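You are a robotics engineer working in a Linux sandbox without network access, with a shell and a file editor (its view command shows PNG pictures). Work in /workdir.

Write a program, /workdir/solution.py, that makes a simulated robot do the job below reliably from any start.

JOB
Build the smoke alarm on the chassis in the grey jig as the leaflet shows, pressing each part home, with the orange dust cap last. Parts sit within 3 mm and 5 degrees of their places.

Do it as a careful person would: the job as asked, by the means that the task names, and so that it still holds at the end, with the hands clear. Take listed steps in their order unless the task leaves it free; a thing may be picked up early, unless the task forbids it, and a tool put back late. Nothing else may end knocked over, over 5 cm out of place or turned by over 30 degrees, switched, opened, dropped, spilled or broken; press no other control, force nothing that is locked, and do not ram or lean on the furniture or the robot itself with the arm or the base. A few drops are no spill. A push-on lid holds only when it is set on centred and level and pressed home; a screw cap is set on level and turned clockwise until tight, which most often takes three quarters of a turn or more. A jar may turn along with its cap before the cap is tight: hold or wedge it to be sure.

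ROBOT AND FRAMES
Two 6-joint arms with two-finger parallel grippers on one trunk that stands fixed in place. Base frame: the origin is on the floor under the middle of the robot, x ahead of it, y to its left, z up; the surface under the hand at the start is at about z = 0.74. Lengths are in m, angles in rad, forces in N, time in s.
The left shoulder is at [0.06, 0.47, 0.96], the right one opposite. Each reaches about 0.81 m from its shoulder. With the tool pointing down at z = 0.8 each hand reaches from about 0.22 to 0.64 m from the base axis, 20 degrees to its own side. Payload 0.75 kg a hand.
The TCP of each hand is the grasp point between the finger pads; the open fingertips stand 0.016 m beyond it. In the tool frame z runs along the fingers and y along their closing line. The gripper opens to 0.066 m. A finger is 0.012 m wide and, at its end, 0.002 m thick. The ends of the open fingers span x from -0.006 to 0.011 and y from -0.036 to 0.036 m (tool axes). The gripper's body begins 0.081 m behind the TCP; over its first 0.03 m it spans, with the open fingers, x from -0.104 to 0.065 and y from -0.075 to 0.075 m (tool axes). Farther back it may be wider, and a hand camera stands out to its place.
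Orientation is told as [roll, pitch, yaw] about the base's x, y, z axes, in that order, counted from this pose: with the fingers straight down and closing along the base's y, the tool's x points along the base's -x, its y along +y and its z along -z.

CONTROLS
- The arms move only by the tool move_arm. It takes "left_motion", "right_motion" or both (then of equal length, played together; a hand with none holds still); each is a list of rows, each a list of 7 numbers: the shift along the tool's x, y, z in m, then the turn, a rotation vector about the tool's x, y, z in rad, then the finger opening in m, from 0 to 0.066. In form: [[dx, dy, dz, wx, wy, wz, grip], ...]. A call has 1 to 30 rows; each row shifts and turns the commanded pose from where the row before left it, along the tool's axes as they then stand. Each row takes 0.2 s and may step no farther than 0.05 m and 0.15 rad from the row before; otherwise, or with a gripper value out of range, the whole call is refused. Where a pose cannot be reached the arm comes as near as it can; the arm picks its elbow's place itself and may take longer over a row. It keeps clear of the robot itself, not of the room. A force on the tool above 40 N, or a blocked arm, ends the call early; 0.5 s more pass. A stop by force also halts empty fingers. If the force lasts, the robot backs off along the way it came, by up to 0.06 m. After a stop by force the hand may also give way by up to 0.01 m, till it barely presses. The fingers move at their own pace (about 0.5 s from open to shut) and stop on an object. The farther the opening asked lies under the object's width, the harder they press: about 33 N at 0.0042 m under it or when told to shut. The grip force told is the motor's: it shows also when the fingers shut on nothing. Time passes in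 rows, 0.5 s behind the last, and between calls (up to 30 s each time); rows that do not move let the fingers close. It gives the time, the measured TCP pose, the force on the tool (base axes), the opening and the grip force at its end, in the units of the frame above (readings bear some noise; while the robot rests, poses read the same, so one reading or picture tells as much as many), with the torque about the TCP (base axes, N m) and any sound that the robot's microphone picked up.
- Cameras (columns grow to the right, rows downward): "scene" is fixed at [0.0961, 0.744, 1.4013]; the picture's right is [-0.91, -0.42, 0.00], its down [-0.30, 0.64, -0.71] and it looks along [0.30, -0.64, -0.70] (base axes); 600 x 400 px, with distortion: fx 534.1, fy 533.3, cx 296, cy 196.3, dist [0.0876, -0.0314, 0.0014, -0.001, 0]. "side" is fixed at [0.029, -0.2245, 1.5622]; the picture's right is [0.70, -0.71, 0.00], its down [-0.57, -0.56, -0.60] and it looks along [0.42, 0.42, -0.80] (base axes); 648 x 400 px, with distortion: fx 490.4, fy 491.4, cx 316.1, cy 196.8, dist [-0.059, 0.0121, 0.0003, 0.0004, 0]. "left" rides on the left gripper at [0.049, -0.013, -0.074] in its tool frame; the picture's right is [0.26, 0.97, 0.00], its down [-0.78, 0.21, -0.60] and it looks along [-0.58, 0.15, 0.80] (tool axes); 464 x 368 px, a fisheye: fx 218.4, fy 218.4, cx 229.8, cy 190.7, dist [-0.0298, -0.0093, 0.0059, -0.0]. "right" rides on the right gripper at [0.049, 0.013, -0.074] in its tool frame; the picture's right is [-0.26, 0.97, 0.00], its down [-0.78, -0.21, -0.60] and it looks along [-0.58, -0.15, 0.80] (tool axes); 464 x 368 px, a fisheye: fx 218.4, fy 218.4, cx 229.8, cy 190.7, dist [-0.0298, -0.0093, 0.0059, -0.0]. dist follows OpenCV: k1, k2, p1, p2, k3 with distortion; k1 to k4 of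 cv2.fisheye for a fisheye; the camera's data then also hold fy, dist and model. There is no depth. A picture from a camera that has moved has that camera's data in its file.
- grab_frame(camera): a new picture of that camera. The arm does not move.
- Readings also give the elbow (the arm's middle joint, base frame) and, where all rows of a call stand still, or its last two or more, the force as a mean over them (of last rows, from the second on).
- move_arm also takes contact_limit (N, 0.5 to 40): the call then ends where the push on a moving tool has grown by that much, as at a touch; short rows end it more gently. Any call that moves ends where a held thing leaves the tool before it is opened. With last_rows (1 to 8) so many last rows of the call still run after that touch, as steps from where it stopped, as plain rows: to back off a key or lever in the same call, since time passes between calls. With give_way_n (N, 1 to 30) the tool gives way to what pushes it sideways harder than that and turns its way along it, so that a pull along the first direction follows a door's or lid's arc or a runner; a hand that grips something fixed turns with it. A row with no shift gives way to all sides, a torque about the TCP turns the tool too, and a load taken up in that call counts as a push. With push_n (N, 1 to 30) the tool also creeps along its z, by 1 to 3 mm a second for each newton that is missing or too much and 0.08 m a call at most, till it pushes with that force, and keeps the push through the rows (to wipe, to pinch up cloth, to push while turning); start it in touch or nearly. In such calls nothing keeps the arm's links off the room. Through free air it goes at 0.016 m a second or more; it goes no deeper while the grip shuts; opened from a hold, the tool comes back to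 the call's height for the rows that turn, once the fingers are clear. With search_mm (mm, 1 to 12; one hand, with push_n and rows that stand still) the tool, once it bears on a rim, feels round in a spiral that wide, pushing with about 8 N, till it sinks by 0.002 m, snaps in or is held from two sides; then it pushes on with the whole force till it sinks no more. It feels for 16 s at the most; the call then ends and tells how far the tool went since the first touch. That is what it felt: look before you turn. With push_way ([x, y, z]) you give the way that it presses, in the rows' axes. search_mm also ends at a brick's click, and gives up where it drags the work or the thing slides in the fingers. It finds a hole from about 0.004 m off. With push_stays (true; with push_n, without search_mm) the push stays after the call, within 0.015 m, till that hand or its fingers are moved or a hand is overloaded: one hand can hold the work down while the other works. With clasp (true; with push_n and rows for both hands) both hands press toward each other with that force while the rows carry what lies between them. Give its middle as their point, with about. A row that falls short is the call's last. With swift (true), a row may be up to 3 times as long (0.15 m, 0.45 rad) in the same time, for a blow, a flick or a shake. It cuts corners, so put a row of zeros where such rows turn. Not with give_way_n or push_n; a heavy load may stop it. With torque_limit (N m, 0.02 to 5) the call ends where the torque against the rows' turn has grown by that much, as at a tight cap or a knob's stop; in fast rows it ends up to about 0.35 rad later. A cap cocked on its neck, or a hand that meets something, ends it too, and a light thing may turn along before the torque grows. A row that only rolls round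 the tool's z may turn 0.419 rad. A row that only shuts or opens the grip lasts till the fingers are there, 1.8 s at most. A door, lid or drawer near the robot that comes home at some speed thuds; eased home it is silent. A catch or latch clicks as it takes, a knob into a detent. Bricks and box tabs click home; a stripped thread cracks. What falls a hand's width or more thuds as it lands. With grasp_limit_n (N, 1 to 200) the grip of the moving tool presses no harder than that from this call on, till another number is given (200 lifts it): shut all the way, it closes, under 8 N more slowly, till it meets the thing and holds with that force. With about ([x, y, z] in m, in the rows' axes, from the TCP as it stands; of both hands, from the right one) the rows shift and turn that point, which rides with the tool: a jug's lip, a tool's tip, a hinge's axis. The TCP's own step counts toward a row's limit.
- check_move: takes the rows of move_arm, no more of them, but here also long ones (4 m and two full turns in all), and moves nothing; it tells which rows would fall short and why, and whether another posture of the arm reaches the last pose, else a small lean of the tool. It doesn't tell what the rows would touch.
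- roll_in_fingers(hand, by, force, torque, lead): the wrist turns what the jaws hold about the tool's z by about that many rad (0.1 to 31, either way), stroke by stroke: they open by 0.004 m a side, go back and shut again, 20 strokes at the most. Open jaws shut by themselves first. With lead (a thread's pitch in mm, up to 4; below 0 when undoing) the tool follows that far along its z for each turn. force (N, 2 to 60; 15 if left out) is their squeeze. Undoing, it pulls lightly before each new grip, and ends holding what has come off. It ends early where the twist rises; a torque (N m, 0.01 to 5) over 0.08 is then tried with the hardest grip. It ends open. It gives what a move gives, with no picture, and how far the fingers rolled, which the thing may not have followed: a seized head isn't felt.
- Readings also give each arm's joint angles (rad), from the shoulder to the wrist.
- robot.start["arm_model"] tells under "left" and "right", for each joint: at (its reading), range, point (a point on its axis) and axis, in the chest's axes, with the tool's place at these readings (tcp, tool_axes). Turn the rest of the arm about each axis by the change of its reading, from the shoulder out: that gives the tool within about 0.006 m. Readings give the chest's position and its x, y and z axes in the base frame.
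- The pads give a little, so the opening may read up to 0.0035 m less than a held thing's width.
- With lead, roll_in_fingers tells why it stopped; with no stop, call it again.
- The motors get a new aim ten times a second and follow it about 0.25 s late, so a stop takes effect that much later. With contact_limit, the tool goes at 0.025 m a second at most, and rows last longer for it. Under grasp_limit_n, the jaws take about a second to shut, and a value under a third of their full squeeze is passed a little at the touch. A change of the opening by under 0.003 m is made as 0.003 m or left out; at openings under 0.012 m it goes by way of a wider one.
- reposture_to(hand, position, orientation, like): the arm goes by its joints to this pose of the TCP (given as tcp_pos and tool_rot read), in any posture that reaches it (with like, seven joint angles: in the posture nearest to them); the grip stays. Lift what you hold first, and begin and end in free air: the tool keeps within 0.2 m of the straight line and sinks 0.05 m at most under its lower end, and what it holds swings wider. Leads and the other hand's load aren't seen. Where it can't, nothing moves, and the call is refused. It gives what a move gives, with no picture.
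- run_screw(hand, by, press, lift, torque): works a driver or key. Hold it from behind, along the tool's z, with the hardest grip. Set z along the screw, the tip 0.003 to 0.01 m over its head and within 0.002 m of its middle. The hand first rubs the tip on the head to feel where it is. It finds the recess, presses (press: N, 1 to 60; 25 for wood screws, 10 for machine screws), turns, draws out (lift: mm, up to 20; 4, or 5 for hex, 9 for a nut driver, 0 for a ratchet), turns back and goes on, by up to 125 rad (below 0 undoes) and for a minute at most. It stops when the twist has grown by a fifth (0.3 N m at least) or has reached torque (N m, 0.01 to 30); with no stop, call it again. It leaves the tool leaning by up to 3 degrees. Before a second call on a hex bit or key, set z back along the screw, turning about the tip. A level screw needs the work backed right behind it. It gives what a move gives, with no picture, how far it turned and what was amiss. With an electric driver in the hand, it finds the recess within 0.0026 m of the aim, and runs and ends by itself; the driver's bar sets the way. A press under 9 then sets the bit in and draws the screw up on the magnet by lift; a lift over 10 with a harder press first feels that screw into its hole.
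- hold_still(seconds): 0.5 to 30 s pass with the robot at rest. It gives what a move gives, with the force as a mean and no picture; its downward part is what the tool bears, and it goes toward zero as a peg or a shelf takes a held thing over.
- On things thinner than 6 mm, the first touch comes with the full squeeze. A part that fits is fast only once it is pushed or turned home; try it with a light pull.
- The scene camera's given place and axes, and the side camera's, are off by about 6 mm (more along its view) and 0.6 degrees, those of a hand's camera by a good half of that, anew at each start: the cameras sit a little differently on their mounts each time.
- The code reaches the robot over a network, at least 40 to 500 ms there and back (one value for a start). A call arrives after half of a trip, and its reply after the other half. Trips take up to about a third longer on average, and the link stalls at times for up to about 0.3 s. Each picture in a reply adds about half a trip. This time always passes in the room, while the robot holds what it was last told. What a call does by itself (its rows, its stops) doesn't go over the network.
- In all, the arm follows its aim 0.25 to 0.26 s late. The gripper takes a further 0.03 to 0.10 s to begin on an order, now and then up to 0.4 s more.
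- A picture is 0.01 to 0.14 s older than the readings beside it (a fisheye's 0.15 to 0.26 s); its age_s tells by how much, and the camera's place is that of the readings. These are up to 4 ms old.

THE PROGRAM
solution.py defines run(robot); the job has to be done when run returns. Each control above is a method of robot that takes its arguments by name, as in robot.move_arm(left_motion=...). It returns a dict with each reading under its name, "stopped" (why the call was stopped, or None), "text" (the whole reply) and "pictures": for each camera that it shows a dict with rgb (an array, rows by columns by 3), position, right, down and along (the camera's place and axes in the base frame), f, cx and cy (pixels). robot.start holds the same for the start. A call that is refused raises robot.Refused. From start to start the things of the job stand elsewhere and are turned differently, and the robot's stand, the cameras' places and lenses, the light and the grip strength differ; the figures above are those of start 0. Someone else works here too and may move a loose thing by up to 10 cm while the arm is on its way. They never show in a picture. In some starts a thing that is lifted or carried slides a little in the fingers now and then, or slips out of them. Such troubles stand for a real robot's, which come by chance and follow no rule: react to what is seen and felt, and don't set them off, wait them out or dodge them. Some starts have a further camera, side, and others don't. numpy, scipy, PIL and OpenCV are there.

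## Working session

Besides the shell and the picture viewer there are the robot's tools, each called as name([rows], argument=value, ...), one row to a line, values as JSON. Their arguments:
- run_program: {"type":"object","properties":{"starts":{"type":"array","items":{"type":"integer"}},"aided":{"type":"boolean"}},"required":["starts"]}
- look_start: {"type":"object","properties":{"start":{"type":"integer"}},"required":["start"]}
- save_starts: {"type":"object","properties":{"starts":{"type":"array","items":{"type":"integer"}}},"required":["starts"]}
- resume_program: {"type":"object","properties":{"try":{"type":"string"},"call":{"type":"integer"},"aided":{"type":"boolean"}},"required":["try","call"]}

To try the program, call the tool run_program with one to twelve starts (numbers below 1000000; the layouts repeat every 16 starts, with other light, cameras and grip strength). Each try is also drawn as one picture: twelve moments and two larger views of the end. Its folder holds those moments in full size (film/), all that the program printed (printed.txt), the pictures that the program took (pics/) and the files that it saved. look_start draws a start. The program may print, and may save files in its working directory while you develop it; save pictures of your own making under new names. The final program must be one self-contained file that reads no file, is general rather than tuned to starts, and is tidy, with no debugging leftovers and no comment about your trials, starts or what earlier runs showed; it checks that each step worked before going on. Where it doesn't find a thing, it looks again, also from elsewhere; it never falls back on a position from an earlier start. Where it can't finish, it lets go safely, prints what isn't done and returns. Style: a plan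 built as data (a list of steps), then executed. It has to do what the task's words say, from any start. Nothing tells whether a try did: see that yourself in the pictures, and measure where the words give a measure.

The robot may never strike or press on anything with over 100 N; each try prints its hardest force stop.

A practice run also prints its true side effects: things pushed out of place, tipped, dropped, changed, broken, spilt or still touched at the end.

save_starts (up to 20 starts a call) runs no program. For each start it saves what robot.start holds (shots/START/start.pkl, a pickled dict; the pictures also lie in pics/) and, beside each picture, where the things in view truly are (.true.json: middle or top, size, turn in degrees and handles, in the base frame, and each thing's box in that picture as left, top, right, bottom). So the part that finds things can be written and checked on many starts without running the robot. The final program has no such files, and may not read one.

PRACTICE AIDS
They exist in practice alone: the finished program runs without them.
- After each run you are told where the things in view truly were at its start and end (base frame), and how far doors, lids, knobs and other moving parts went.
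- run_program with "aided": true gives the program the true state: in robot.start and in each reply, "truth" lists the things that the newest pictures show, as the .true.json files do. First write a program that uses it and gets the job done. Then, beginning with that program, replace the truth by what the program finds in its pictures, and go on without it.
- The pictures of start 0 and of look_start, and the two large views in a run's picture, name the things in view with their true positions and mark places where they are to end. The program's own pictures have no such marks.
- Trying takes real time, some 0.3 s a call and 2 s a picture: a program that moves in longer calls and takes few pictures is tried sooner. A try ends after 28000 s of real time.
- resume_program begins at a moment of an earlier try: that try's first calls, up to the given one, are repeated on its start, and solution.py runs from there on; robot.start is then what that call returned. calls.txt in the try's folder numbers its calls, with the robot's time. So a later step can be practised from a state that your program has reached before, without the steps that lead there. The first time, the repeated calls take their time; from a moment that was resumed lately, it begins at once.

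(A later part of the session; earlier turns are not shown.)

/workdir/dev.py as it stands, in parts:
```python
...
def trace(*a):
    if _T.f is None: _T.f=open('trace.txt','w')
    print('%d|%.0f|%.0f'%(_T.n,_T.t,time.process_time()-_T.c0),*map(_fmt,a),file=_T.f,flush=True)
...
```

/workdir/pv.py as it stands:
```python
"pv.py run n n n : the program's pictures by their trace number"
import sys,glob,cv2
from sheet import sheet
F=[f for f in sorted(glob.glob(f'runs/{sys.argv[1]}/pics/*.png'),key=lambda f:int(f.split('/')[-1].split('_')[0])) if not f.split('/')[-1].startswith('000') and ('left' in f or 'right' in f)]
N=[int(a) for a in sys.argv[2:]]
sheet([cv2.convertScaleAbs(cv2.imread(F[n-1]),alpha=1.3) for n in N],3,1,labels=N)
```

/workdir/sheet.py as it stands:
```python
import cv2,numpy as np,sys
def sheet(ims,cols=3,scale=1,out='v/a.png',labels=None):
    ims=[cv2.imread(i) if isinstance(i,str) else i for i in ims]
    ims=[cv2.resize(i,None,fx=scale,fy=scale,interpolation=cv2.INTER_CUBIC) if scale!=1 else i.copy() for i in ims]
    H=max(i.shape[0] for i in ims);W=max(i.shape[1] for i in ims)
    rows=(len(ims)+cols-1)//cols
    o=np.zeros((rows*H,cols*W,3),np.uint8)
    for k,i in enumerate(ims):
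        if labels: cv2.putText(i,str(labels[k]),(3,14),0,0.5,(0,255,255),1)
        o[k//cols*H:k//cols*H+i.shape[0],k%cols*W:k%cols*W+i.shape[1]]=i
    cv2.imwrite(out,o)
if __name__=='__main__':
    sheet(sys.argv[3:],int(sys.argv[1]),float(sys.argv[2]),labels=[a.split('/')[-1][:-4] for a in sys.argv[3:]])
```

```bash
cd /workdir && cat > tq.sh <<'E'
#!/bin/bash
# tq.sh run_start from to [pattern] [width]
awk -F'|' -v a=$2 -v b=$3 '$1>=a&&$1<=b' runs/$1/trace.txt | grep -E "${4:-plan|gripped|in hand|fitting cost|OFFSET|DESCEND|press|tip at|TRUTH|DONE|SETBACK|REPLY|RIVAL|search}" | sed 's/^\([0-9]*\)|[0-9]*|[0-9]*/\1/' | cut -c1-${5:-130}
E
chmod +x tq.sh; ./tq.sh 016_start19 20 999 'plan|gripped|in hand|fitting cost|DESCEND|press|tip at|TRUTH|DONE|SETBACK|REPLY|RIVAL|search' | head -100
```

```text
25 TRUTH circuit board [596 382 7] -22 0 est-truth [-3.2 1.9 0.3] z axis [0 -0 1]
25 plan circuit board left cost 1.41 0.75 via False
28 gripped 38.2 hand in part [-30.52 -0.84 8.69] [0.6 0.68 -0.69] lean 14.32
30 in hand [-0.18 -0.07 0.95] [-0.25 0 -0.97] 38.2
30 fitting cost 0.6 lean 14.12
39 DESCEND [0 0]
41 press 4 [4.8 -4 7.6]
44 TRUTH circuit board [521 139 30] -91 3 est-truth [0.1 0.3 1.1] z axis [-0.06 -0 1]
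45 press 14 [-1.9 1.7 16.3]
45 tip at [-1.33 1.22 -1.66] False
45 press 22 [-0.2 0.6 21.6]
45 tip at [-1.51 0.7 -1.55] False
45 press 30 [0.5 -1.4 30.8]
45 tip at [-5.92 1.13 -6.05] False
45 DONE circuit board [False False]
45 TRUTH circuit board [521 140 30] -94 3 est-truth [-0.9 0.7 -2.3] z axis [0 0 1]
47 TRUTH horn [635 151 7] -180 0 est-truth [-0.7 1.3 -0] z axis [0 -0 1]
47 plan horn left cost 2.29 1.04 via False
50 gripped 14.1 hand in part [2.19 -0.54 6.61] [-1.27 0.3 -0.41] lean 23.1
52 in hand [0.1 0.07 -2.82] [-0.4 0 -0.92] 14.1
52 fitting cost 7.42 lean 23.6
59 DESCEND [0 0]
61 press 10 [3.7 -2.1 9.6]
61 press 22 [10.3 -7.1 17.6]
64 TRUTH horn [517 110 31] 160 3 est-truth [0.7 -0.7 -0.4] z axis [0 -0.08 1]
65 press 14 [9.5 -7.7 15.3]
65 tip at [-2.44 1.3 -1.62] False
65 press 22 [-2.2 1.4 23.4]
65 tip at [-5.76 3.02 -1.14] False
65 press 30 [-3.7 1.4 28.1]
65 REPLY heard: snap
65 tip at [-18.84 10.79 -15.11] True
65 DONE horn [True False]
65 TRUTH horn [674 111 8] -132 91 est-truth [-156 -1.2 22.8] z axis [-0.03 -0.02 1]
67 TRUTH smoke chamber [445 -41 19] 83 0 est-truth [0.9 0.1 -0.1] z axis [0 -0 1]
67 plan smoke chamber left cost 1.61 1.08 via False
70 gripped 32.8 hand in part [0.33 0.02 11.74] [0.11 -0.48 1.84] lean 14.49
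72 in hand [-1.86 -0.08 -3.81] [-0.26 0 -0.96] 32.8
72 fitting cost 0.54 lean 15.31
81 DESCEND [0 0]
83 press 10 [4 -3.7 12.3]
83 press 22 [6 -4.9 21.9]
86 TRUTH smoke chamber [519 140 36] 79 0 est-truth [-0.2 -0.1 2.2] z axis [0.05 -0 1]
87 press 14 [2.7 -2.6 15.2]
87 tip at [-1.39 1.29 -2.62] False
87 REPLY heard: snap
87 press 22 [3.7 -2.7 22.8]
87 tip at [-2.62 1.6 -3.2] True
87 DONE smoke chamber [True False]
87 TRUTH smoke chamber [520 140 35] 78 0 est-truth [-0.3 0.3 1.9] z axis [-0.01 -0.01 1]
88 RIVAL insect screen 0.45 cell 0.8
93 search insect screen 0.43 [229 89 748]
94 RIVAL insect screen 0.48 cell 0.65
94 search insect screen 0.37 [221 147 748]
95 RIVAL insect screen 0.59 cell 0.73
95 search insect screen 0.33 [381 -5 748]
97 TRUTH insect screen [377 -3 15] 109 0 est-truth [1.4 -1.9 0.5] z axis [0 -0 1]
97 plan insect screen left cost 0.35 0.11 via False
100 gripped 36.3 hand in part [-1.28 -0.46 11.17] [1.28 0.47 -0.67] lean 1.19
102 in hand [-0.75 0 -2.7] [0.01 -0 -1] 36.3
102 fitting cost 0.11 lean 1.16
111 DESCEND [0 0]
113 in hand [-0.5 0.01 -2.93] [0.02 0 -1] 36.3
113 fitting cost 1.51 lean 1.37
117 DESCEND [0 0]
119 press 10 [-5.7 4.8 8.9]
119 press 22 [0.4 -0.3 21.2]
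122 TRUTH insect screen [521 139 34] 106 0 est-truth [-0.3 0.9 1.7] z axis [0.04 -0.02 1]
123 press 14 [-5.5 3.5 12.4]
123 tip at [1.25 -0.4 -0.36] False
123 press 22 [-2.1 1.5 21.6]
123 tip at [1.55 -0.53 -0.43] False
123 press 30 [-6.1 3.9 27.6]
123 tip at [1.94 -0.84 -0.01] False
123 DONE insect screen [False False]
123 TRUTH insect screen [519 141 34] 107 0 est-truth [0.7 -0.6 1.1] z axis [-0 -0.01 1]
124 RIVAL cell 0.46 test plunger 0.84
129 search cell 0.7 [397 -77 748]
131 TRUTH cell [374 -92 11] 133 118 est-truth [0.5 -0.4 3.2] z axis [0.46 0.89 0]
131 plan cell right cost 12.74 0.16 via [281 -3 748]
134 gripped 33.6 hand in part [0.22 1.22 0.15] [-0.02 0.07 -1.26] lean 0.49
136 SETBACK the cell has turned in the fingers
139 TRUTH cell [280 -2 8] 66 113 est-truth [1.9 -1.6 5.9] z axis [0.92 -0.39 0]
139 plan cell left cost 126.52 0.08 via False
142 gripped 15.1 hand in part [1.43 1.31 1.26] [-0.77 1.36 -0.98] lean 7.13
144 in hand [-0.72 -0.11 -2.11] [-1 0.01 0.02] 15.1
144 fitting cost 126.44 lean 1.39
144 SETBACK the cell cannot go in as it is held
147 TRUTH cell [561 259 8] 157 90 est-truth [-1.7 0.6 0.1] z axis [0.92 -0.38 0]
147 plan cell left cost 126.44 0 via False
150 gripped 15.3 hand in part [0.69 1.96 -0.14] [0.19 0.1 -0.42] lean 0.58
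152 in hand [-1.01 -0.1 -2.03] [-1 -0 0.05] 15.3
152 fitting cost 126.47 lean 3.35
152 SETBACK the cell cannot go in as it is held
155 TRUTH cell [422 104 8] 135 90 est-truth [0.5 -0.5 0.1] z axis [0.71 -0.7 0]
155 plan cell left cost 126.44 0 via False
158 gripped 15.3 hand in part [-0.24 1.76 3.15] [-2.72 1.74 -0.84] lean 1.12
160 in hand [0.37 -0.06 -3.34] [-1 0 0.05] 15.3
160 fitting cost 126.47 lean 3.42
160 SETBACK the cell cannot go in as it is held
```

```bash
cd /workdir && ./tq.sh 016_start19 31 43 'OFFSET|DESC|truth|press'; echo; ./tq.sh 016_start20 20 999 'plan|gripped|in hand|fitting cost|DESCEND|press|tip at|TRUTH|DONE|SETBACK|REPLY|RIVAL|search' | head -90
```

```text
31 OFFSET [0.47 -0.13 27.39] 0.7 False
31   truth circuit board [521 140 55] -90 1 est-truth [-0.4 0.5 0.1] z axis [0.01 -0.01 1]
32 OFFSET [4.35 -2.54 22.62] 0.84 False
32   truth circuit board [525 138 49] -90 1 est-truth [-0.7 0.1 1.3] z axis [-0.01 0 1]
33 OFFSET [-0.11 -2.37 16.31] 0.37 False
33   truth circuit board [520 138 43] -90 0 est-truth [0 0.3 1] z axis [0.01 0 1]
34 OFFSET [-0.81 0.84 12.95] 0.94 False
34   truth circuit board [520 141 40] -90 1 est-truth [-0.6 0.5 0.6] z axis [0.02 -0.01 1]
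35 OFFSET [2.81 -0.29 12.43] 0.15 False
35   truth circuit board [523 140 39] -90 0 est-truth [-0.1 0.4 1.1] z axis [0 -0 1]
36 OFFSET [1.3 0.77 11.86] 0.56 False
36   truth circuit board [522 141 39] -90 1 est-truth [-0.6 0.4 0.5] z axis [0.01 -0.01 1]
37 OFFSET [0.35 0.74 11.57] 0.79 False
37   truth circuit board [521 141 38] -90 1 est-truth [-0.5 0.4 1.3] z axis [0.01 -0.01 1]
38 OFFSET [1.97 -0.32 12.02] 0.36 False
38   truth circuit board [521 140 39] -90 1 est-truth [1.1 0.4 0.7] z axis [0.01 -0 1]
39 OFFSET [-0.07 -0.35 11.78] 0.75 False
39   truth circuit board [520 140 38] -90 1 est-truth [0.1 0.3 1.5] z axis [0.01 -0 1]
39 DESCEND [0 0]
40 OFFSET [-0.67 -0.29 6.49] 1.04 False
40   truth circuit board [520 140 33] -90 1 est-truth [-0.5 0.4 1.2] z axis [0.02 -0.01 1]
41 OFFSET [1.14 -1.78 3.93] 0.41 False
41   truth circuit board [522 138 31] -90 0 est-truth [0.3 -0.1 0.6] z axis [0.01 -0 1]
41 press 4 [4.8 -4 7.6]
42 OFFSET [1.14 -1.12 3.26] 1.52 False
42   truth circuit board [522 139 31] -91 1 est-truth [0.2 0.5 -0.1] z axis [-0 -0.01 1]

25 TRUTH light pipe [410 -246 21] 90 0 est-truth [-1 -1.8 0.5] z axis [0 0 1]
25 plan light pipe right cost 0.18 0.06 via False
28 gripped 4.8 hand in part [0.32 0.41 18.93] [-0.05 -0.24 -0.41] lean 6.33
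30 in hand [-1.66 0.21 -2.84] [-0.07 0.01 -1] 4.8
30 fitting cost 0.04 lean 3.81
39 DESCEND [0 0]
41 press 10 [1 -0.3 10.1]
41 press 22 [-1.2 0.4 18.8]
44 TRUTH light pipe [487 -79 32] 109 0 est-truth [-0.6 -1.1 -0.3] z axis [-0.02 0.06 1]
45 press 14 [2.7 3 16.3]
45 tip at [3.05 1.85 1.78] False
45 press 22 [-2.9 -3.6 22.1]
45 tip at [3.62 -0.88 -0.51] False
45 press 30 [3.6 3.2 30.8]
45 tip at [4.56 -0.34 -0.47] False
45 DONE light pipe [False False]
45 TRUTH light pipe [487 -79 32] 110 0 est-truth [-1.1 -0.2 1.3] z axis [-0 -0 1]
47 TRUTH test plunger [395 201 16] -142 0 est-truth [0.6 1.8 -0.1] z axis [-0 -0 1]
47 plan test plunger left cost 3.86 0.8 via False
50 gripped 7.8 hand in part [0.64 -1.44 19.63] [-0.39 0.52 0.05] lean 22.42
52 in hand [0.9 0.16 -2.83] [-0.32 -0 -0.95] 7.8
52 fitting cost inf lean 18.82
52 SETBACK the test plunger cannot go in as it is held
55 TRUTH test plunger [270 -2 16] -134 0 est-truth [-0.8 1.5 0] z axis [-0 0 1]
55 plan test plunger right cost 0.75 0.25 via False
58 gripped 7.8 hand in part [-0.27 1.13 20.11] [0.66 -0.5 -0.52] lean 15.25
60 in hand [-0.17 -0.37 -2.17] [-0.22 -0 -0.98] 7.8
60 fitting cost 0.36 lean 12.71
69 DESCEND [0 0]
71 press 10 [-1 -2.7 10.4]
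71 press 22 [-0.7 -1.3 20.4]
74 TRUTH test plunger [486 -40 33] -158 0 est-truth [-0.4 0.8 -2.2] z axis [0.07 -0.05 1]
75 press 14 [3.9 4.8 18.9]
75 tip at [-1.16 -1.25 1.86] False
75 press 22 [-4.4 0.6 24.5]
75 tip at [-14.16 -0.69 -0.2] False
75 press 30 [-6.8 -0.6 17.4]
75 tip at [-39.21 -4.51 -27.77] False
75 DONE test plunger [False False]
75 TRUTH test plunger [465 -45 20] -84 94 est-truth [-18.6 6.9 14] z axis [0 -0 1]
77 TRUTH cover [505 164 24] -89 0 est-truth [-38.3 0.2 0.6] z axis [-0 -0 1]
77 plan cover left cost 22.03 2.61 via False
80 gripped 42.8 hand in part [1.56 1.63 38.25] [-0.87 0.24 -1.23] lean 37.57
80 SETBACK the fingers missed the cover
82 TRUTH cover [506 164 24] -89 0 est-truth [-38.6 -0 0.6] z axis [0.01 0 1]
82 plan cover left cost 26.03 6.6 via False
85 gripped 43 hand in part [1.16 -0.23 36.62] [1 -0.16 0.4] lean 37.14
85 SETBACK the fingers missed the cover
87 TRUTH cover [505 163 24] -89 0 est-truth [-38.2 0.9 0.6] z axis [0 0 1]
87 plan cover left cost 30.05 10.61 via False
90 gripped 42.9 hand in part [0.99 1.62 38.34] [-0.86 -0.33 -1.32] lean 37.41
90 SETBACK the fingers missed the cover
92 TRUTH cover [506 164 24] -89 0 est-truth [-39.1 0.5 0.6] z axis [0 0 1]
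92 plan cover left cost 34.01 14.59 via False
95 gripped 43 hand in part [1.21 -0.18 37.33] [0.94 -0.11 -0.32] lean 37.17
95 SETBACK the fingers missed the cover
97 TRUTH cover [505 163 24] -89 0 est-truth [-38.6 0.2 0.6] z axis [0 0 1]
97 plan cover left cost 38.01 18.6 via False
100 gripped 43 hand in part [0.93 0.14 36.64] [0.62 -0.39 0.38] lean 37.07
100 SETBACK the fingers missed the cover
102 TRUTH cover [505 164 24] -89 0 est-truth [-39.2 -0.3 0.6] z axis [0.01 0 1]
102 plan cover left cost 42.02 22.61 via False
105 gripped 43 hand in part [1.73 0.66 37.24] [0.1 0.42 -0.22] lean 37.53
105 SETBACK the fingers missed the cover
107 TRUTH cover [504 163 24] -89 0 est-truth [-38.5 -0 0.6] z axis [0 0 1]
107 plan cover left cost 46.02 26.62 via False
110 gripped 43 hand in part [1.84 -0.31 37.34] [1.07 0.52 -0.33] lean 37.6
110 SETBACK the fingers missed the cover
112 TRUTH cover [503 162 24] -90 0 est-truth [-38.6 -0.3 0.6] z axis [0 0 1]
112 plan cover left cost 50 30.61 via False
115 gripped 43 hand in part [0.38 1.59 37.23] [-0.84 -0.93 -0.21] lean 37.7
115 SETBACK the fingers missed the cover
117 TRUTH cover [504 162 24] -90 0 est-truth [-38.7 0.3 0.6] z axis [0 0 1]
117 plan cover left cost 53.99 34.61 via False
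120 gripped 42.9 hand in part [1.38 2.37 37.86] [-1.61 0.07 -0.84] lean 37.33
120 SETBACK the fingers missed the cover
122 TRUTH cover [506 162 24] -90 0 est-truth [-39.2 0.1 0.6] z axis [0 0 1]
122 plan cover left cost 57.97 38.61 via False
125 gripped 43 hand in part [3.08 -1.26 36.35] [2.04 1.74 0.65] lean 37.47
125 SETBACK the fingers missed the cover
127 TRUTH cover [503 161 24] -90 0 est-truth [-38.3 -0.4 0.6] z axis [0.01 0 1]
127 plan cover left cost 61.96 42.59 via False
130 gripped 43 hand in part [2.26 1.04 37.58] [-0.27 0.95 -0.56] lean 38.09
130 SETBACK the fingers missed the cover
132 TRUTH cover [503 160 24] -90 0 est-truth [-38.5 -0.2 0.6] z axis [0 0 1]
132 plan cover left cost 65.96 46.6 via False
135 gripped 43 hand in part [1.63 0.49 36.99] [0.27 0.31 0.02] lean 37.16
135 SETBACK the fingers missed the cover
137 TRUTH cover [503 160 24] -90 0 est-truth [-39.2 -0.6 0.6] z axis [0 0 1]
137 plan cover left cost 69.94 50.59 via False
```

```bash
cd /workdir && ./tq.sh 016_start20 31 43 'OFFSET|DESC|truth|press' | tail -12; ./tq.sh 016_start20 67 73 'OFFSET|DESC|truth|press'; echo; ./tq.sh 016_start29 20 999 'plan|gripped|in hand|fitting cost|DESCEND|press|tip at|TRUTH|DONE|SETBACK|REPLY|RIVAL|search' | awk 'NR<14 || /dust cap/ && c++<8 || /gripped/'
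```

```text
38   truth light pipe [488 -78 44] 108 3 est-truth [-1.5 -0.3 2.9] z axis [0.01 0.01 1]
39 OFFSET [0.31 0.52 13.39] 0.74 False
39   truth light pipe [488 -78 44] 108 3 est-truth [-1.6 -0.5 2.7] z axis [0.01 0.01 1]
39 DESCEND [0 0]
40 OFFSET [-0.17 0.05 9.72] 0.92 False
40   truth light pipe [488 -78 41] 108 3 est-truth [-1.1 -1 2] z axis [0.01 0.01 1]
41 OFFSET [-0.36 -0.14 1.14] 1.02 False
41   truth light pipe [487 -79 32] 108 3 est-truth [-0.2 -0.1 2.4] z axis [0.01 0.01 1]
41 press 10 [1 -0.3 10.1]
41 press 22 [-1.2 0.4 18.8]
42 OFFSET [-1.11 -0.48 2.44] 2.34 False
42   truth light pipe [488 -78 37] 108 4 est-truth [-1.7 -0.3 -1.3] z axis [0.03 0.03 1]
67 OFFSET [1.28 0.31 15.54] 0.48 False
67   truth test plunger [488 -40 49] -159 3 est-truth [-0.2 0.4 0.5] z axis [0.01 0.01 1]
68 OFFSET [1.74 1.36 15.82] 0.24 False
68   truth test plunger [488 -39 49] -159 3 est-truth [0.3 0.4 0.8] z axis [0.01 0 1]
69 OFFSET [-0.73 -0.9 14.54] 1.07 False
69   truth test plunger [486 -41 48] -159 4 est-truth [-0 0.3 0.5] z axis [0.02 0.01 1]
69 DESCEND [0 0]
70 OFFSET [0.64 0.63 8.93] 0.8 False
70   truth test plunger [487 -39 42] -159 3 est-truth [0.3 -0.3 0.9] z axis [0.01 0.01 1]
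71 OFFSET [0.29 0.58 0.01] 1.01 False
71   truth test plunger [486 -39 33] -159 4 est-truth [1 -0.3 1] z axis [0.02 0.01 1]
71 press 10 [-1 -2.7 10.4]
71 press 22 [-0.7 -1.3 20.4]
72 OFFSET [0.42 0.58 0.01] 1.49 False
72   truth test plunger [487 -39 33] -159 3 est-truth [0.2 -0.2 1] z axis [0.02 0.02 1]

25 TRUTH cover [528 314 24] 147 0 est-truth [-0.5 -1.2 0.6] z axis [-0 -0 1]
25 plan cover left cost 0.31 0.05 via False
28 gripped 42.1 hand in part [-2.82 -0.93 38.25] [-2.87 0.77 -1.74] lean 0.43
28 SETBACK the fingers missed the cover
30 TRUTH cover [530 314 24] 146 0 est-truth [-0.3 -1.2 0.5] z axis [0 0 1]
30 plan cover left cost 0.34 0.12 via False
33 gripped 42.5 hand in part [0.08 -0.34 35.55] [-0.12 -0.33 0.95] lean 1.27
33 SETBACK the fingers missed the cover
35 TRUTH cover [529 314 24] 147 0 est-truth [-0.2 -1.6 0.6] z axis [0 0 1]
35 plan cover left cost 0.4 0.01 via False
38 gripped 42.1 hand in part [-0.12 -0.12 36.04] [-0.16 -0.04 0.46] lean 0.97
38 SETBACK the fingers missed the cover
40 TRUTH cover [529 314 24] 146 0 est-truth [-0.5 -1.8 0.6] z axis [-0 -0 1]
84 TRUTH dust cap [364 375 10] 103 0 est-truth [-0.1 -2 0.5] z axis [-0 0 1]
84 plan dust cap left cost 0.01 0.01 via False
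87 gripped 47.5 hand in part [-1.48 -1.3 8.14] [1.41 1.37 0.37] lean 0.78
87 SETBACK the fingers missed the dust cap
89 TRUTH dust cap [363 373 10] 102 0 est-truth [-0.5 -2.2 0.4] z axis [-0 0 1]
89 plan dust cap left cost 0.02 0.02 via False
92 gripped 47.5 hand in part [-0.35 -0.06 8.86] [0.35 0.08 -0.35] lean 0.79
92 SETBACK the fingers missed the dust cap
94 TRUTH dust cap [362 372 10] 103 0 est-truth [-0.7 -1.8 0.5] z axis [-0 0 1]
94 plan dust cap left cost 0.06 0.06 via False
97 gripped 47.5 hand in part [0.62 -0.3 8.89] [-0.65 0.26 -0.38] lean 0.64
102 gripped 47.5 hand in part [0.24 -0.4 7.84] [-0.27 0.38 0.66] lean 1.06
107 gripped 47.5 hand in part [-0.43 1.01 8.61] [0.49 -0.98 -0.11] lean 1.12
112 gripped 47.5 hand in part [-0.11 -0.81 9.51] [0.06 0.82 -1] lean 0.33
117 gripped 47.2 hand in part [0.71 0.5 9.56] [-0.68 -0.54 -1.05] lean 0.56
122 gripped 47.2 hand in part [0.62 -0.12 9.5] [-0.63 0.08 -1] lean 0.16
127 gripped 47.2 hand in part [0.92 -0.27 9.12] [-0.94 0.2 -0.63] lean 0.77
132 gripped 47.5 hand in part [0.45 0.53 8.93] [-0.27 -0.27 -0.41] lean 7.5
137 gripped 47.5 hand in part [-0.8 -0.31 8.93] [-0.09 0.79 -0.24] lean 22.14
142 gripped 47.2 hand in part [-2.16 2.35 8.2] [1.79 -1.39 0.49] lean 22.49
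147 gripped 47.2 hand in part [0.48 2.04 8.93] [-0.4 -1.11 -0.24] lean 22.75
152 gripped 47.5 hand in part [1.18 -0.24 8.5] [-0.77 1.02 0.18] lean 22.36
```

```bash
cd /workdir && ./tq.sh 016_start31 20 999 'plan|gripped|in hand|fitting cost|DESCEND|press|tip at|TRUTH|DONE|SETBACK|REPLY|RIVAL|search' | head -48; echo; ./tq.sh 016_start27 20 999 'plan|gripped|in hand|fitting cost|DESCEND|press|tip at|TRUTH|DONE|SETBACK|REPLY|RIVAL|search' | head -14
```

```text
25 TRUTH test plunger [357 141 16] 50 0 est-truth [-0.2 0 -0] z axis [-0 0 1]
25 plan test plunger left cost 0 0 via False
28 gripped 7.6 hand in part [-0.13 -0.46 18.68] [0.11 0.47 0.82] lean 0.91
30 in hand [0.27 -0.19 -3.72] [0.06 -0 -1] 7.6
30 fitting cost 0.03 lean 3.61
39 DESCEND [0 0]
41 press 10 [2.8 -1.7 13.2]
41 press 22 [1.1 -1.7 23.6]
44 TRUTH test plunger [436 109 33] 56 0 est-truth [1.2 0.6 -2.3] z axis [-0.07 -0.01 1]
45 press 14 [2.7 -3.8 18.6]
45 tip at [0.38 -1.16 1.73] False
45 press 22 [2.1 -3.4 25.9]
45 tip at [-0.17 -1.53 1.73] False
45 press 30 [0.5 -1.9 33.4]
45 tip at [-1.48 -2.01 1.53] False
45 DONE test plunger [False False]
45 TRUTH test plunger [436 109 33] 56 0 est-truth [0.2 0.5 1] z axis [-0 -0 1]
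47 TRUTH light pipe [406 -105 21] 89 0 est-truth [0.4 2.2 0.5] z axis [-0 -0 1]
47 plan light pipe right cost 2.67 0.72 via False
50 gripped 4.6 hand in part [-0.11 0.45 18.53] [0.35 0.48 0.17] lean 21.85
52 in hand [-1.7 0.25 -3.21] [-0.3 0.01 -0.95] 4.6
52 fitting cost inf lean 17.82
52 SETBACK the light pipe cannot go in as it is held
55 TRUTH light pipe [278 99 3] 127 90 est-truth [5.7 5 -5.3] z axis [0.07 -0.05 1]
55 plan light pipe left cost 0.53 0.53 via False
56 SETBACK the light pipe is not where it was
58 TRUTH light pipe [278 99 3] 127 90 est-truth [-0 -0.7 -0] z axis [-0.8 -0.6 -0]
58 SETBACK no hand can take the light pipe
60 TRUTH light pipe [278 99 3] 127 90 est-truth [0.3 -0.8 -0.1] z axis [-0.8 -0.6 0]
60 SETBACK no hand can take the light pipe
62 TRUTH light pipe [278 99 3] 127 90 est-truth [0 -0.7 -0.1] z axis [-0.8 -0.6 -0]
62 SETBACK no hand can take the light pipe
64 TRUTH light pipe [278 99 3] 127 90 est-truth [0.2 -0.6 -0.1] z axis [-0.8 -0.6 0]
64 SETBACK no hand can take the light pipe
66 TRUTH light pipe [278 99 3] 127 90 est-truth [0 -0.9 -0.1] z axis [-0.8 -0.6 -0]
66 SETBACK no hand can take the light pipe
68 TRUTH light pipe [278 99 3] 127 90 est-truth [0.1 -0.8 -0.1] z axis [-0.8 -0.6 0]
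68 SETBACK no hand can take the light pipe
70 TRUTH light pipe [278 99 3] 127 90 est-truth [-0.2 -0.9 -0.1] z axis [-0.79 -0.61 -0]
70 SETBACK no hand can take the light pipe
72 TRUTH light pipe [278 99 3] 127 90 est-truth [0.1 -0.9 -0.1] z axis [-0.79 -0.61 0]
72 SETBACK no hand can take the light pipe
74 TRUTH light pipe [278 99 3] 127 90 est-truth [-0.1 -1.1 -0.1] z axis [-0.8 -0.61 -0]
74 SETBACK no hand can take the light pipe
76 TRUTH light pipe [278 99 3] 127 90 est-truth [0.3 -0.8 -0.1] z axis [-0.79 -0.61 0]
76 SETBACK no hand can take the light pipe
78 TRUTH light pipe [278 99 3] 127 90 est-truth [-0 -0.8 -0.1] z axis [-0.79 -0.61 -0]
78 SETBACK no hand can take the light pipe

25 TRUTH circuit board [361 302 7] 97 0 est-truth [-2.3 0.4 0.2] z axis [-0 0 1]
25 plan circuit board left cost 1.74 0.77 via False
27 REPLY stopped in row 5 (left hand): the force on the tool passed its limit at 41 N (the readings are from after the stop); the 
27 SETBACK stopped in row 5 (left hand): the force on the tool passed its limit at 41 N (the readings are from after the stop); th
29 TRUTH circuit board [360 303 7] 97 0 est-truth [-2.2 0.5 0.3] z axis [0 -0 1]
29 plan circuit board left cost 1.77 1.08 via False
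32 REPLY stopped in row 4 (left hand): the force on the tool passed its limit at 41 N (the readings are from after the stop); the 
32 SETBACK stopped in row 4 (left hand): the force on the tool passed its limit at 41 N (the readings are from after the stop); th
34 TRUTH circuit board [362 301 7] 97 0 est-truth [-1.9 0.2 0.3] z axis [0 0 1]
34 plan circuit board left cost 3.34 1.19 via False
37 REPLY stopped in row 7 (left hand): the force on the tool passed its limit at 40 N (the readings are from after the stop); the 
37 SETBACK stopped in row 7 (left hand): the force on the tool passed its limit at 40 N (the readings are from after the stop); th
39 TRUTH circuit board [371 295 7] 100 0 est-truth [-2.8 0.1 0.3] z axis [0 0.01 1]
39 plan circuit board left cost 3.56 1.09 via False
```

```bash
cd /workdir && awk -F'|' '$1>=25&&$1<=28' runs/016_start27/trace.txt | cut -c1-150; python pv.py 016_start27 26 27 28; cp v/a.png v/b.png; python pv.py 016_start29 27 28 87; python - <<'E'
import cv2,numpy as np
cv2.imwrite('v/a.png',np.vstack([cv2.imread('v/b.png'),cv2.imread('v/a.png')]))
E
```

```text
25|158|75   fit 25 circuit board  px 3.72 e 0.86 c 0.96 d [-0.9 -0.7 -0.2] [0.5 -0.1 0]
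25|158|75 rest circuit board [0.63 12.19] -0.07 [0.6 0.04 0]
25|158|75 TRUTH circuit board [361 302 7] 97 0 est-truth [-2.3 0.4 0.2] z axis [-0 0 1]
25|158|75 plan circuit board left cost 1.74 0.77 via False
25|166|75     mv l 16 [359.3 276.1 38.8] err [-0.1 1 -0.8] [-0.4 0.2 0.4] F [1.9 -0.3 0.4]
26|166|75   fit 26 circuit board  px 4.9 e 0.84 c 0.91 d [-0.5 0.3 -0.1] [-0.7 0.2 -0.2]
26|170|75     mv l 8 [358.4 274.4 21.5] err [-0.6 -0.8 0.8] [0 -0.2 -0.1] F [1.4 -0.8 1.6]
27|170|75   fit 27 circuit board  px 2.28 e 0.82 c 0.91 d [-0 -0.1 -0.4] [-0.5 0.1 -0.1]
27|173|75     mv l 6 [358.3 275.1 17.8] err [-0.5 -0.3 9.6] [0.5 -0 -0.2] F [-5.8 3.1 23.4]
27|175|75     mv l 4 [358.5 275.2 17.6] err [-0.4 -0.1 9.4] [0.3 0 -0.1] F [-9.1 6.7 33.5]
27|177|75 REPLY stopped in row 5 (left hand): the force on the tool passed its limit at 41 N (the readings are from after the stop); the commanded pos
27|177|75     mv l 4 [358.2 275.3 18] err [-0.6 -0.1 9.8] [0.4 0.1 -0.1] F [0.2 -1 3.4]
27|177|75 SETBACK stopped in row 5 (left hand): the force on the tool passed its limit at 41 N (the readings are from after the stop); the commanded p
27|181|75     mv l 8 [360.9 273.6 75.9] err [2.6 -1.5 6] [-0.9 -1.1 0.1] F [-1.9 0.1 -2.8]
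27|183|75     mv l 4 [366.9 266.7 94.7] err [2 -2.8 5.9] [-0.6 -0.8 -0.3] F [2.6 -2.4 -2.1]
28|183|77   recognise circuit board [[0.86 0.91] [0.86 0.91] [0.52 0.85] [0.48 0.86]]
28|183|77   fit 28 circuit board  px 1.99 e 0.86 c 0.91 d [-0.6 0.7 1] [-0.3 0.6 0.2]
28|189|77     mv l 16 [362.7 309.6 84] err [3 -0.7 2.2] [-0.3 -0.6 0.2] F [4.7 -2.1 -2.5]
```

View /workdir/v/a.png

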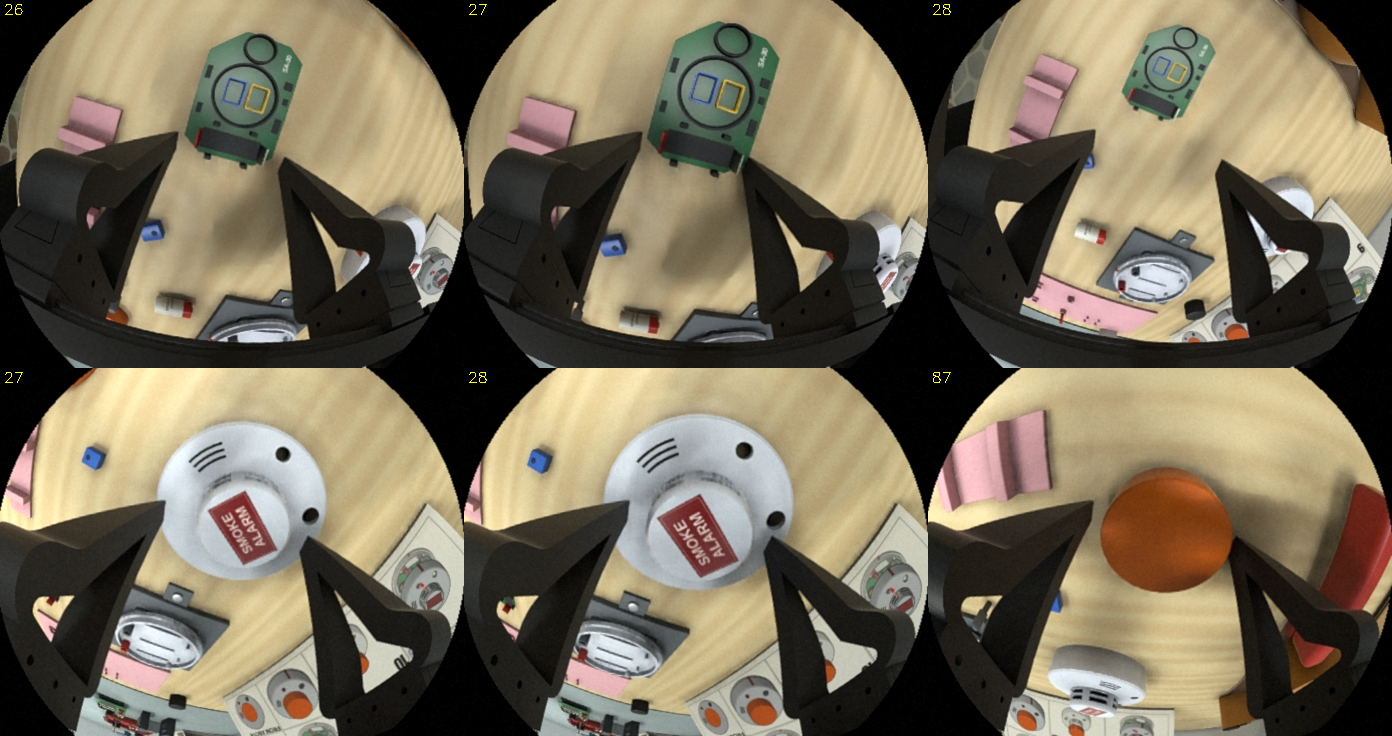

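```bash
cd /workdir && for s in 27 29 17 19 20 31; do echo $s; grep fingers runs/016_start$s/trace.txt | grep fit | cut -c1-110; done; python - <<'E'
import glob,cv2
from sheet import sheet
F=sorted(glob.glob('runs/016_start27/fits/00[1-3]_fingers.jpg'))+sorted(glob.glob('runs/016_start29/fits/003_fingers.jpg'))
sheet([cv2.imread(f) for f in F],2,1)
E
```

```text
27
1|5|2   fit 1 fingers held px 14.02 e 0.54 c 0.87 d [0.5 1.5 -0.2] [-0.8 0.5 -2.5]
2|8|3   fit 2 fingers held px 1.07 e 0.56 c 0.89 d [0.4 1.6 1.4] [-0.3 -0.3 -0.3]
3|11|4   fit 3 fingers held px 0.78 e 0.58 c 0.93 d [1.1 2.4 1.8] [0.5 0.4 0.2]
4|18|5   fit 4 fingers held px 12.45 e 0.74 c 0.98 d [-3.5 1.5 -1.6] [-0.5 0 -0.1]
5|21|6   fit 5 fingers held px 1.03 e 0.74 c 0.98 d [0.1 0 -0.2] [-0.1 0.2 0.2]
6|23|6   fit 6 fingers held px 0.76 e 0.78 c 0.98 d [-0 0.1 -0] [-0.1 0.2 -0]
29
1|4|1   fit 1 fingers held px 12.44 e 0.87 c 0.99 d [-2 2.8 2.9] [0.1 -0.7 -0.1]
2|8|2   fit 2 fingers held px 1.04 e 0.84 c 0.99 d [-0.1 0.1 0.2] [-0.1 0.2 -0.1]
3|10|2   fit 3 fingers held px 0.76 e 0.84 c 0.99 d [-0.1 0 0.2] [-0.2 0.1 -0.1]
4|17|4   fit 4 fingers held px 12.37 e 0.78 c 0.99 d [-4.5 0.9 4.4] [-0.3 0.1 0]
5|20|5   fit 5 fingers held px 1.05 e 0.73 c 0.99 d [-0.1 -0.1 0.1] [0 -0.1 0]
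6|23|5   fit 6 fingers held px 0.77 e 0.78 c 0.98 d [-0.1 -0 0.1] [0.3 0.2 0]
17
1|5|2   fit 1 fingers held px 12.45 e 0.85 c 0.99 d [4 -0.1 -6.6] [-0.4 0 -0.3]
2|8|2   fit 2 fingers held px 1 e 0.82 c 0.99 d [0.1 -0.2 0.1] [0.1 0 0.4]
3|9|2   fit 3 fingers held px 0.73 e 0.81 c 0.99 d [0 -0.1 0.2] [-0.1 0.2 0.1]
4|15|4   fit 4 fingers held px 12.36 e 0.74 c 0.98 d [-4.2 2.3 -0] [0.4 0 -0]
5|18|4   fit 5 fingers held px 1.04 e 0.73 c 0.98 d [0.2 0.3 -0.5] [-0.2 0.3 -0.2]
6|20|5   fit 6 fingers held px 0.76 e 0.79 c 0.98 d [0.1 0.1 -0.1] [0.2 0.1 -0]
19
1|5|1   fit 1 fingers held px 12.49 e 0.87 c 0.99 d [-0.2 -1.5 -0.5] [0.1 -0.3 -0.3]
2|7|2   fit 2 fingers held px 1.03 e 0.87 c 0.99 d [0.1 0.1 0] [-0.2 -0 -0.3]
3|9|2   fit 3 fingers held px 0.75 e 0.83 c 0.99 d [-0.1 -0.1 0.1] [0.1 0.1 0]
4|14|3   fit 4 fingers held px 12.33 e 0.76 c 0.99 d [0.1 -3.2 -2.3] [-0.5 0.2 -0.1]
5|17|4   fit 5 fingers held px 1.02 e 0.79 c 0.99 d [0.2 -0.2 -0.1] [0.2 -0.3 0.5]
6|19|4   fit 6 fingers held px 0.74 e 0.8 c 0.98 d [0.1 0.1 -0.2] [-0.2 0.1 -0.1]
20
1|5|1   fit 1 fingers held px 12.44 e 0.81 c 0.99 d [0.8 -2 -2.9] [0.1 -0.2 -0.1]
2|8|2   fit 2 fingers held px 1.02 e 0.84 c 0.99 d [0.2 0 -0.2] [0.2 0.1 -0]
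3|9|2   fit 3 fingers held px 0.74 e 0.85 c 0.99 d [0 -0.2 0] [0.3 0 0.3]
4|14|3   fit 4 fingers held px 12.49 e 0.79 c 0.99 d [1.7 -1.7 -3.5] [0 -0.5 0.4]
5|16|4   fit 5 fingers held px 1.01 e 0.88 c 0.99 d [0.4 0.1 -0.7] [-0.3 0.1 -0.1]
6|18|4   fit 6 fingers held px 0.74 e 0.83 c 0.99 d [0.1 0.3 -0.4] [-0.2 0 -0.4]
31
1|5|1   fit 1 fingers held px 12.44 e 0.85 c 0.99 d [3.5 -0.6 -2.5] [0.2 -0.1 -0.3]
2|8|1   fit 2 fingers held px 1.01 e 0.86 c 0.99 d [0 -0 0] [0.2 -0 0.1]
3|9|2   fit 3 fingers held px 0.74 e 0.81 c 0.99 d [0 0 0.1] [-0.1 0 -0]
4|15|3   fit 4 fingers held px 12.44 e 0.67 c 0.98 d [2 -0.5 -4.7] [-0.6 0.5 2]
5|18|4   fit 5 fingers held px 1.01 e 0.8 c 0.99 d [0.6 0.8 -1.8] [-0.1 -0.4 -1.2]
6|20|4   fit 6 fingers held px 0.74 e 0.79 c 0.98 d [0.5 0.4 -1.2] [-0 -0.1 -0.5]
```

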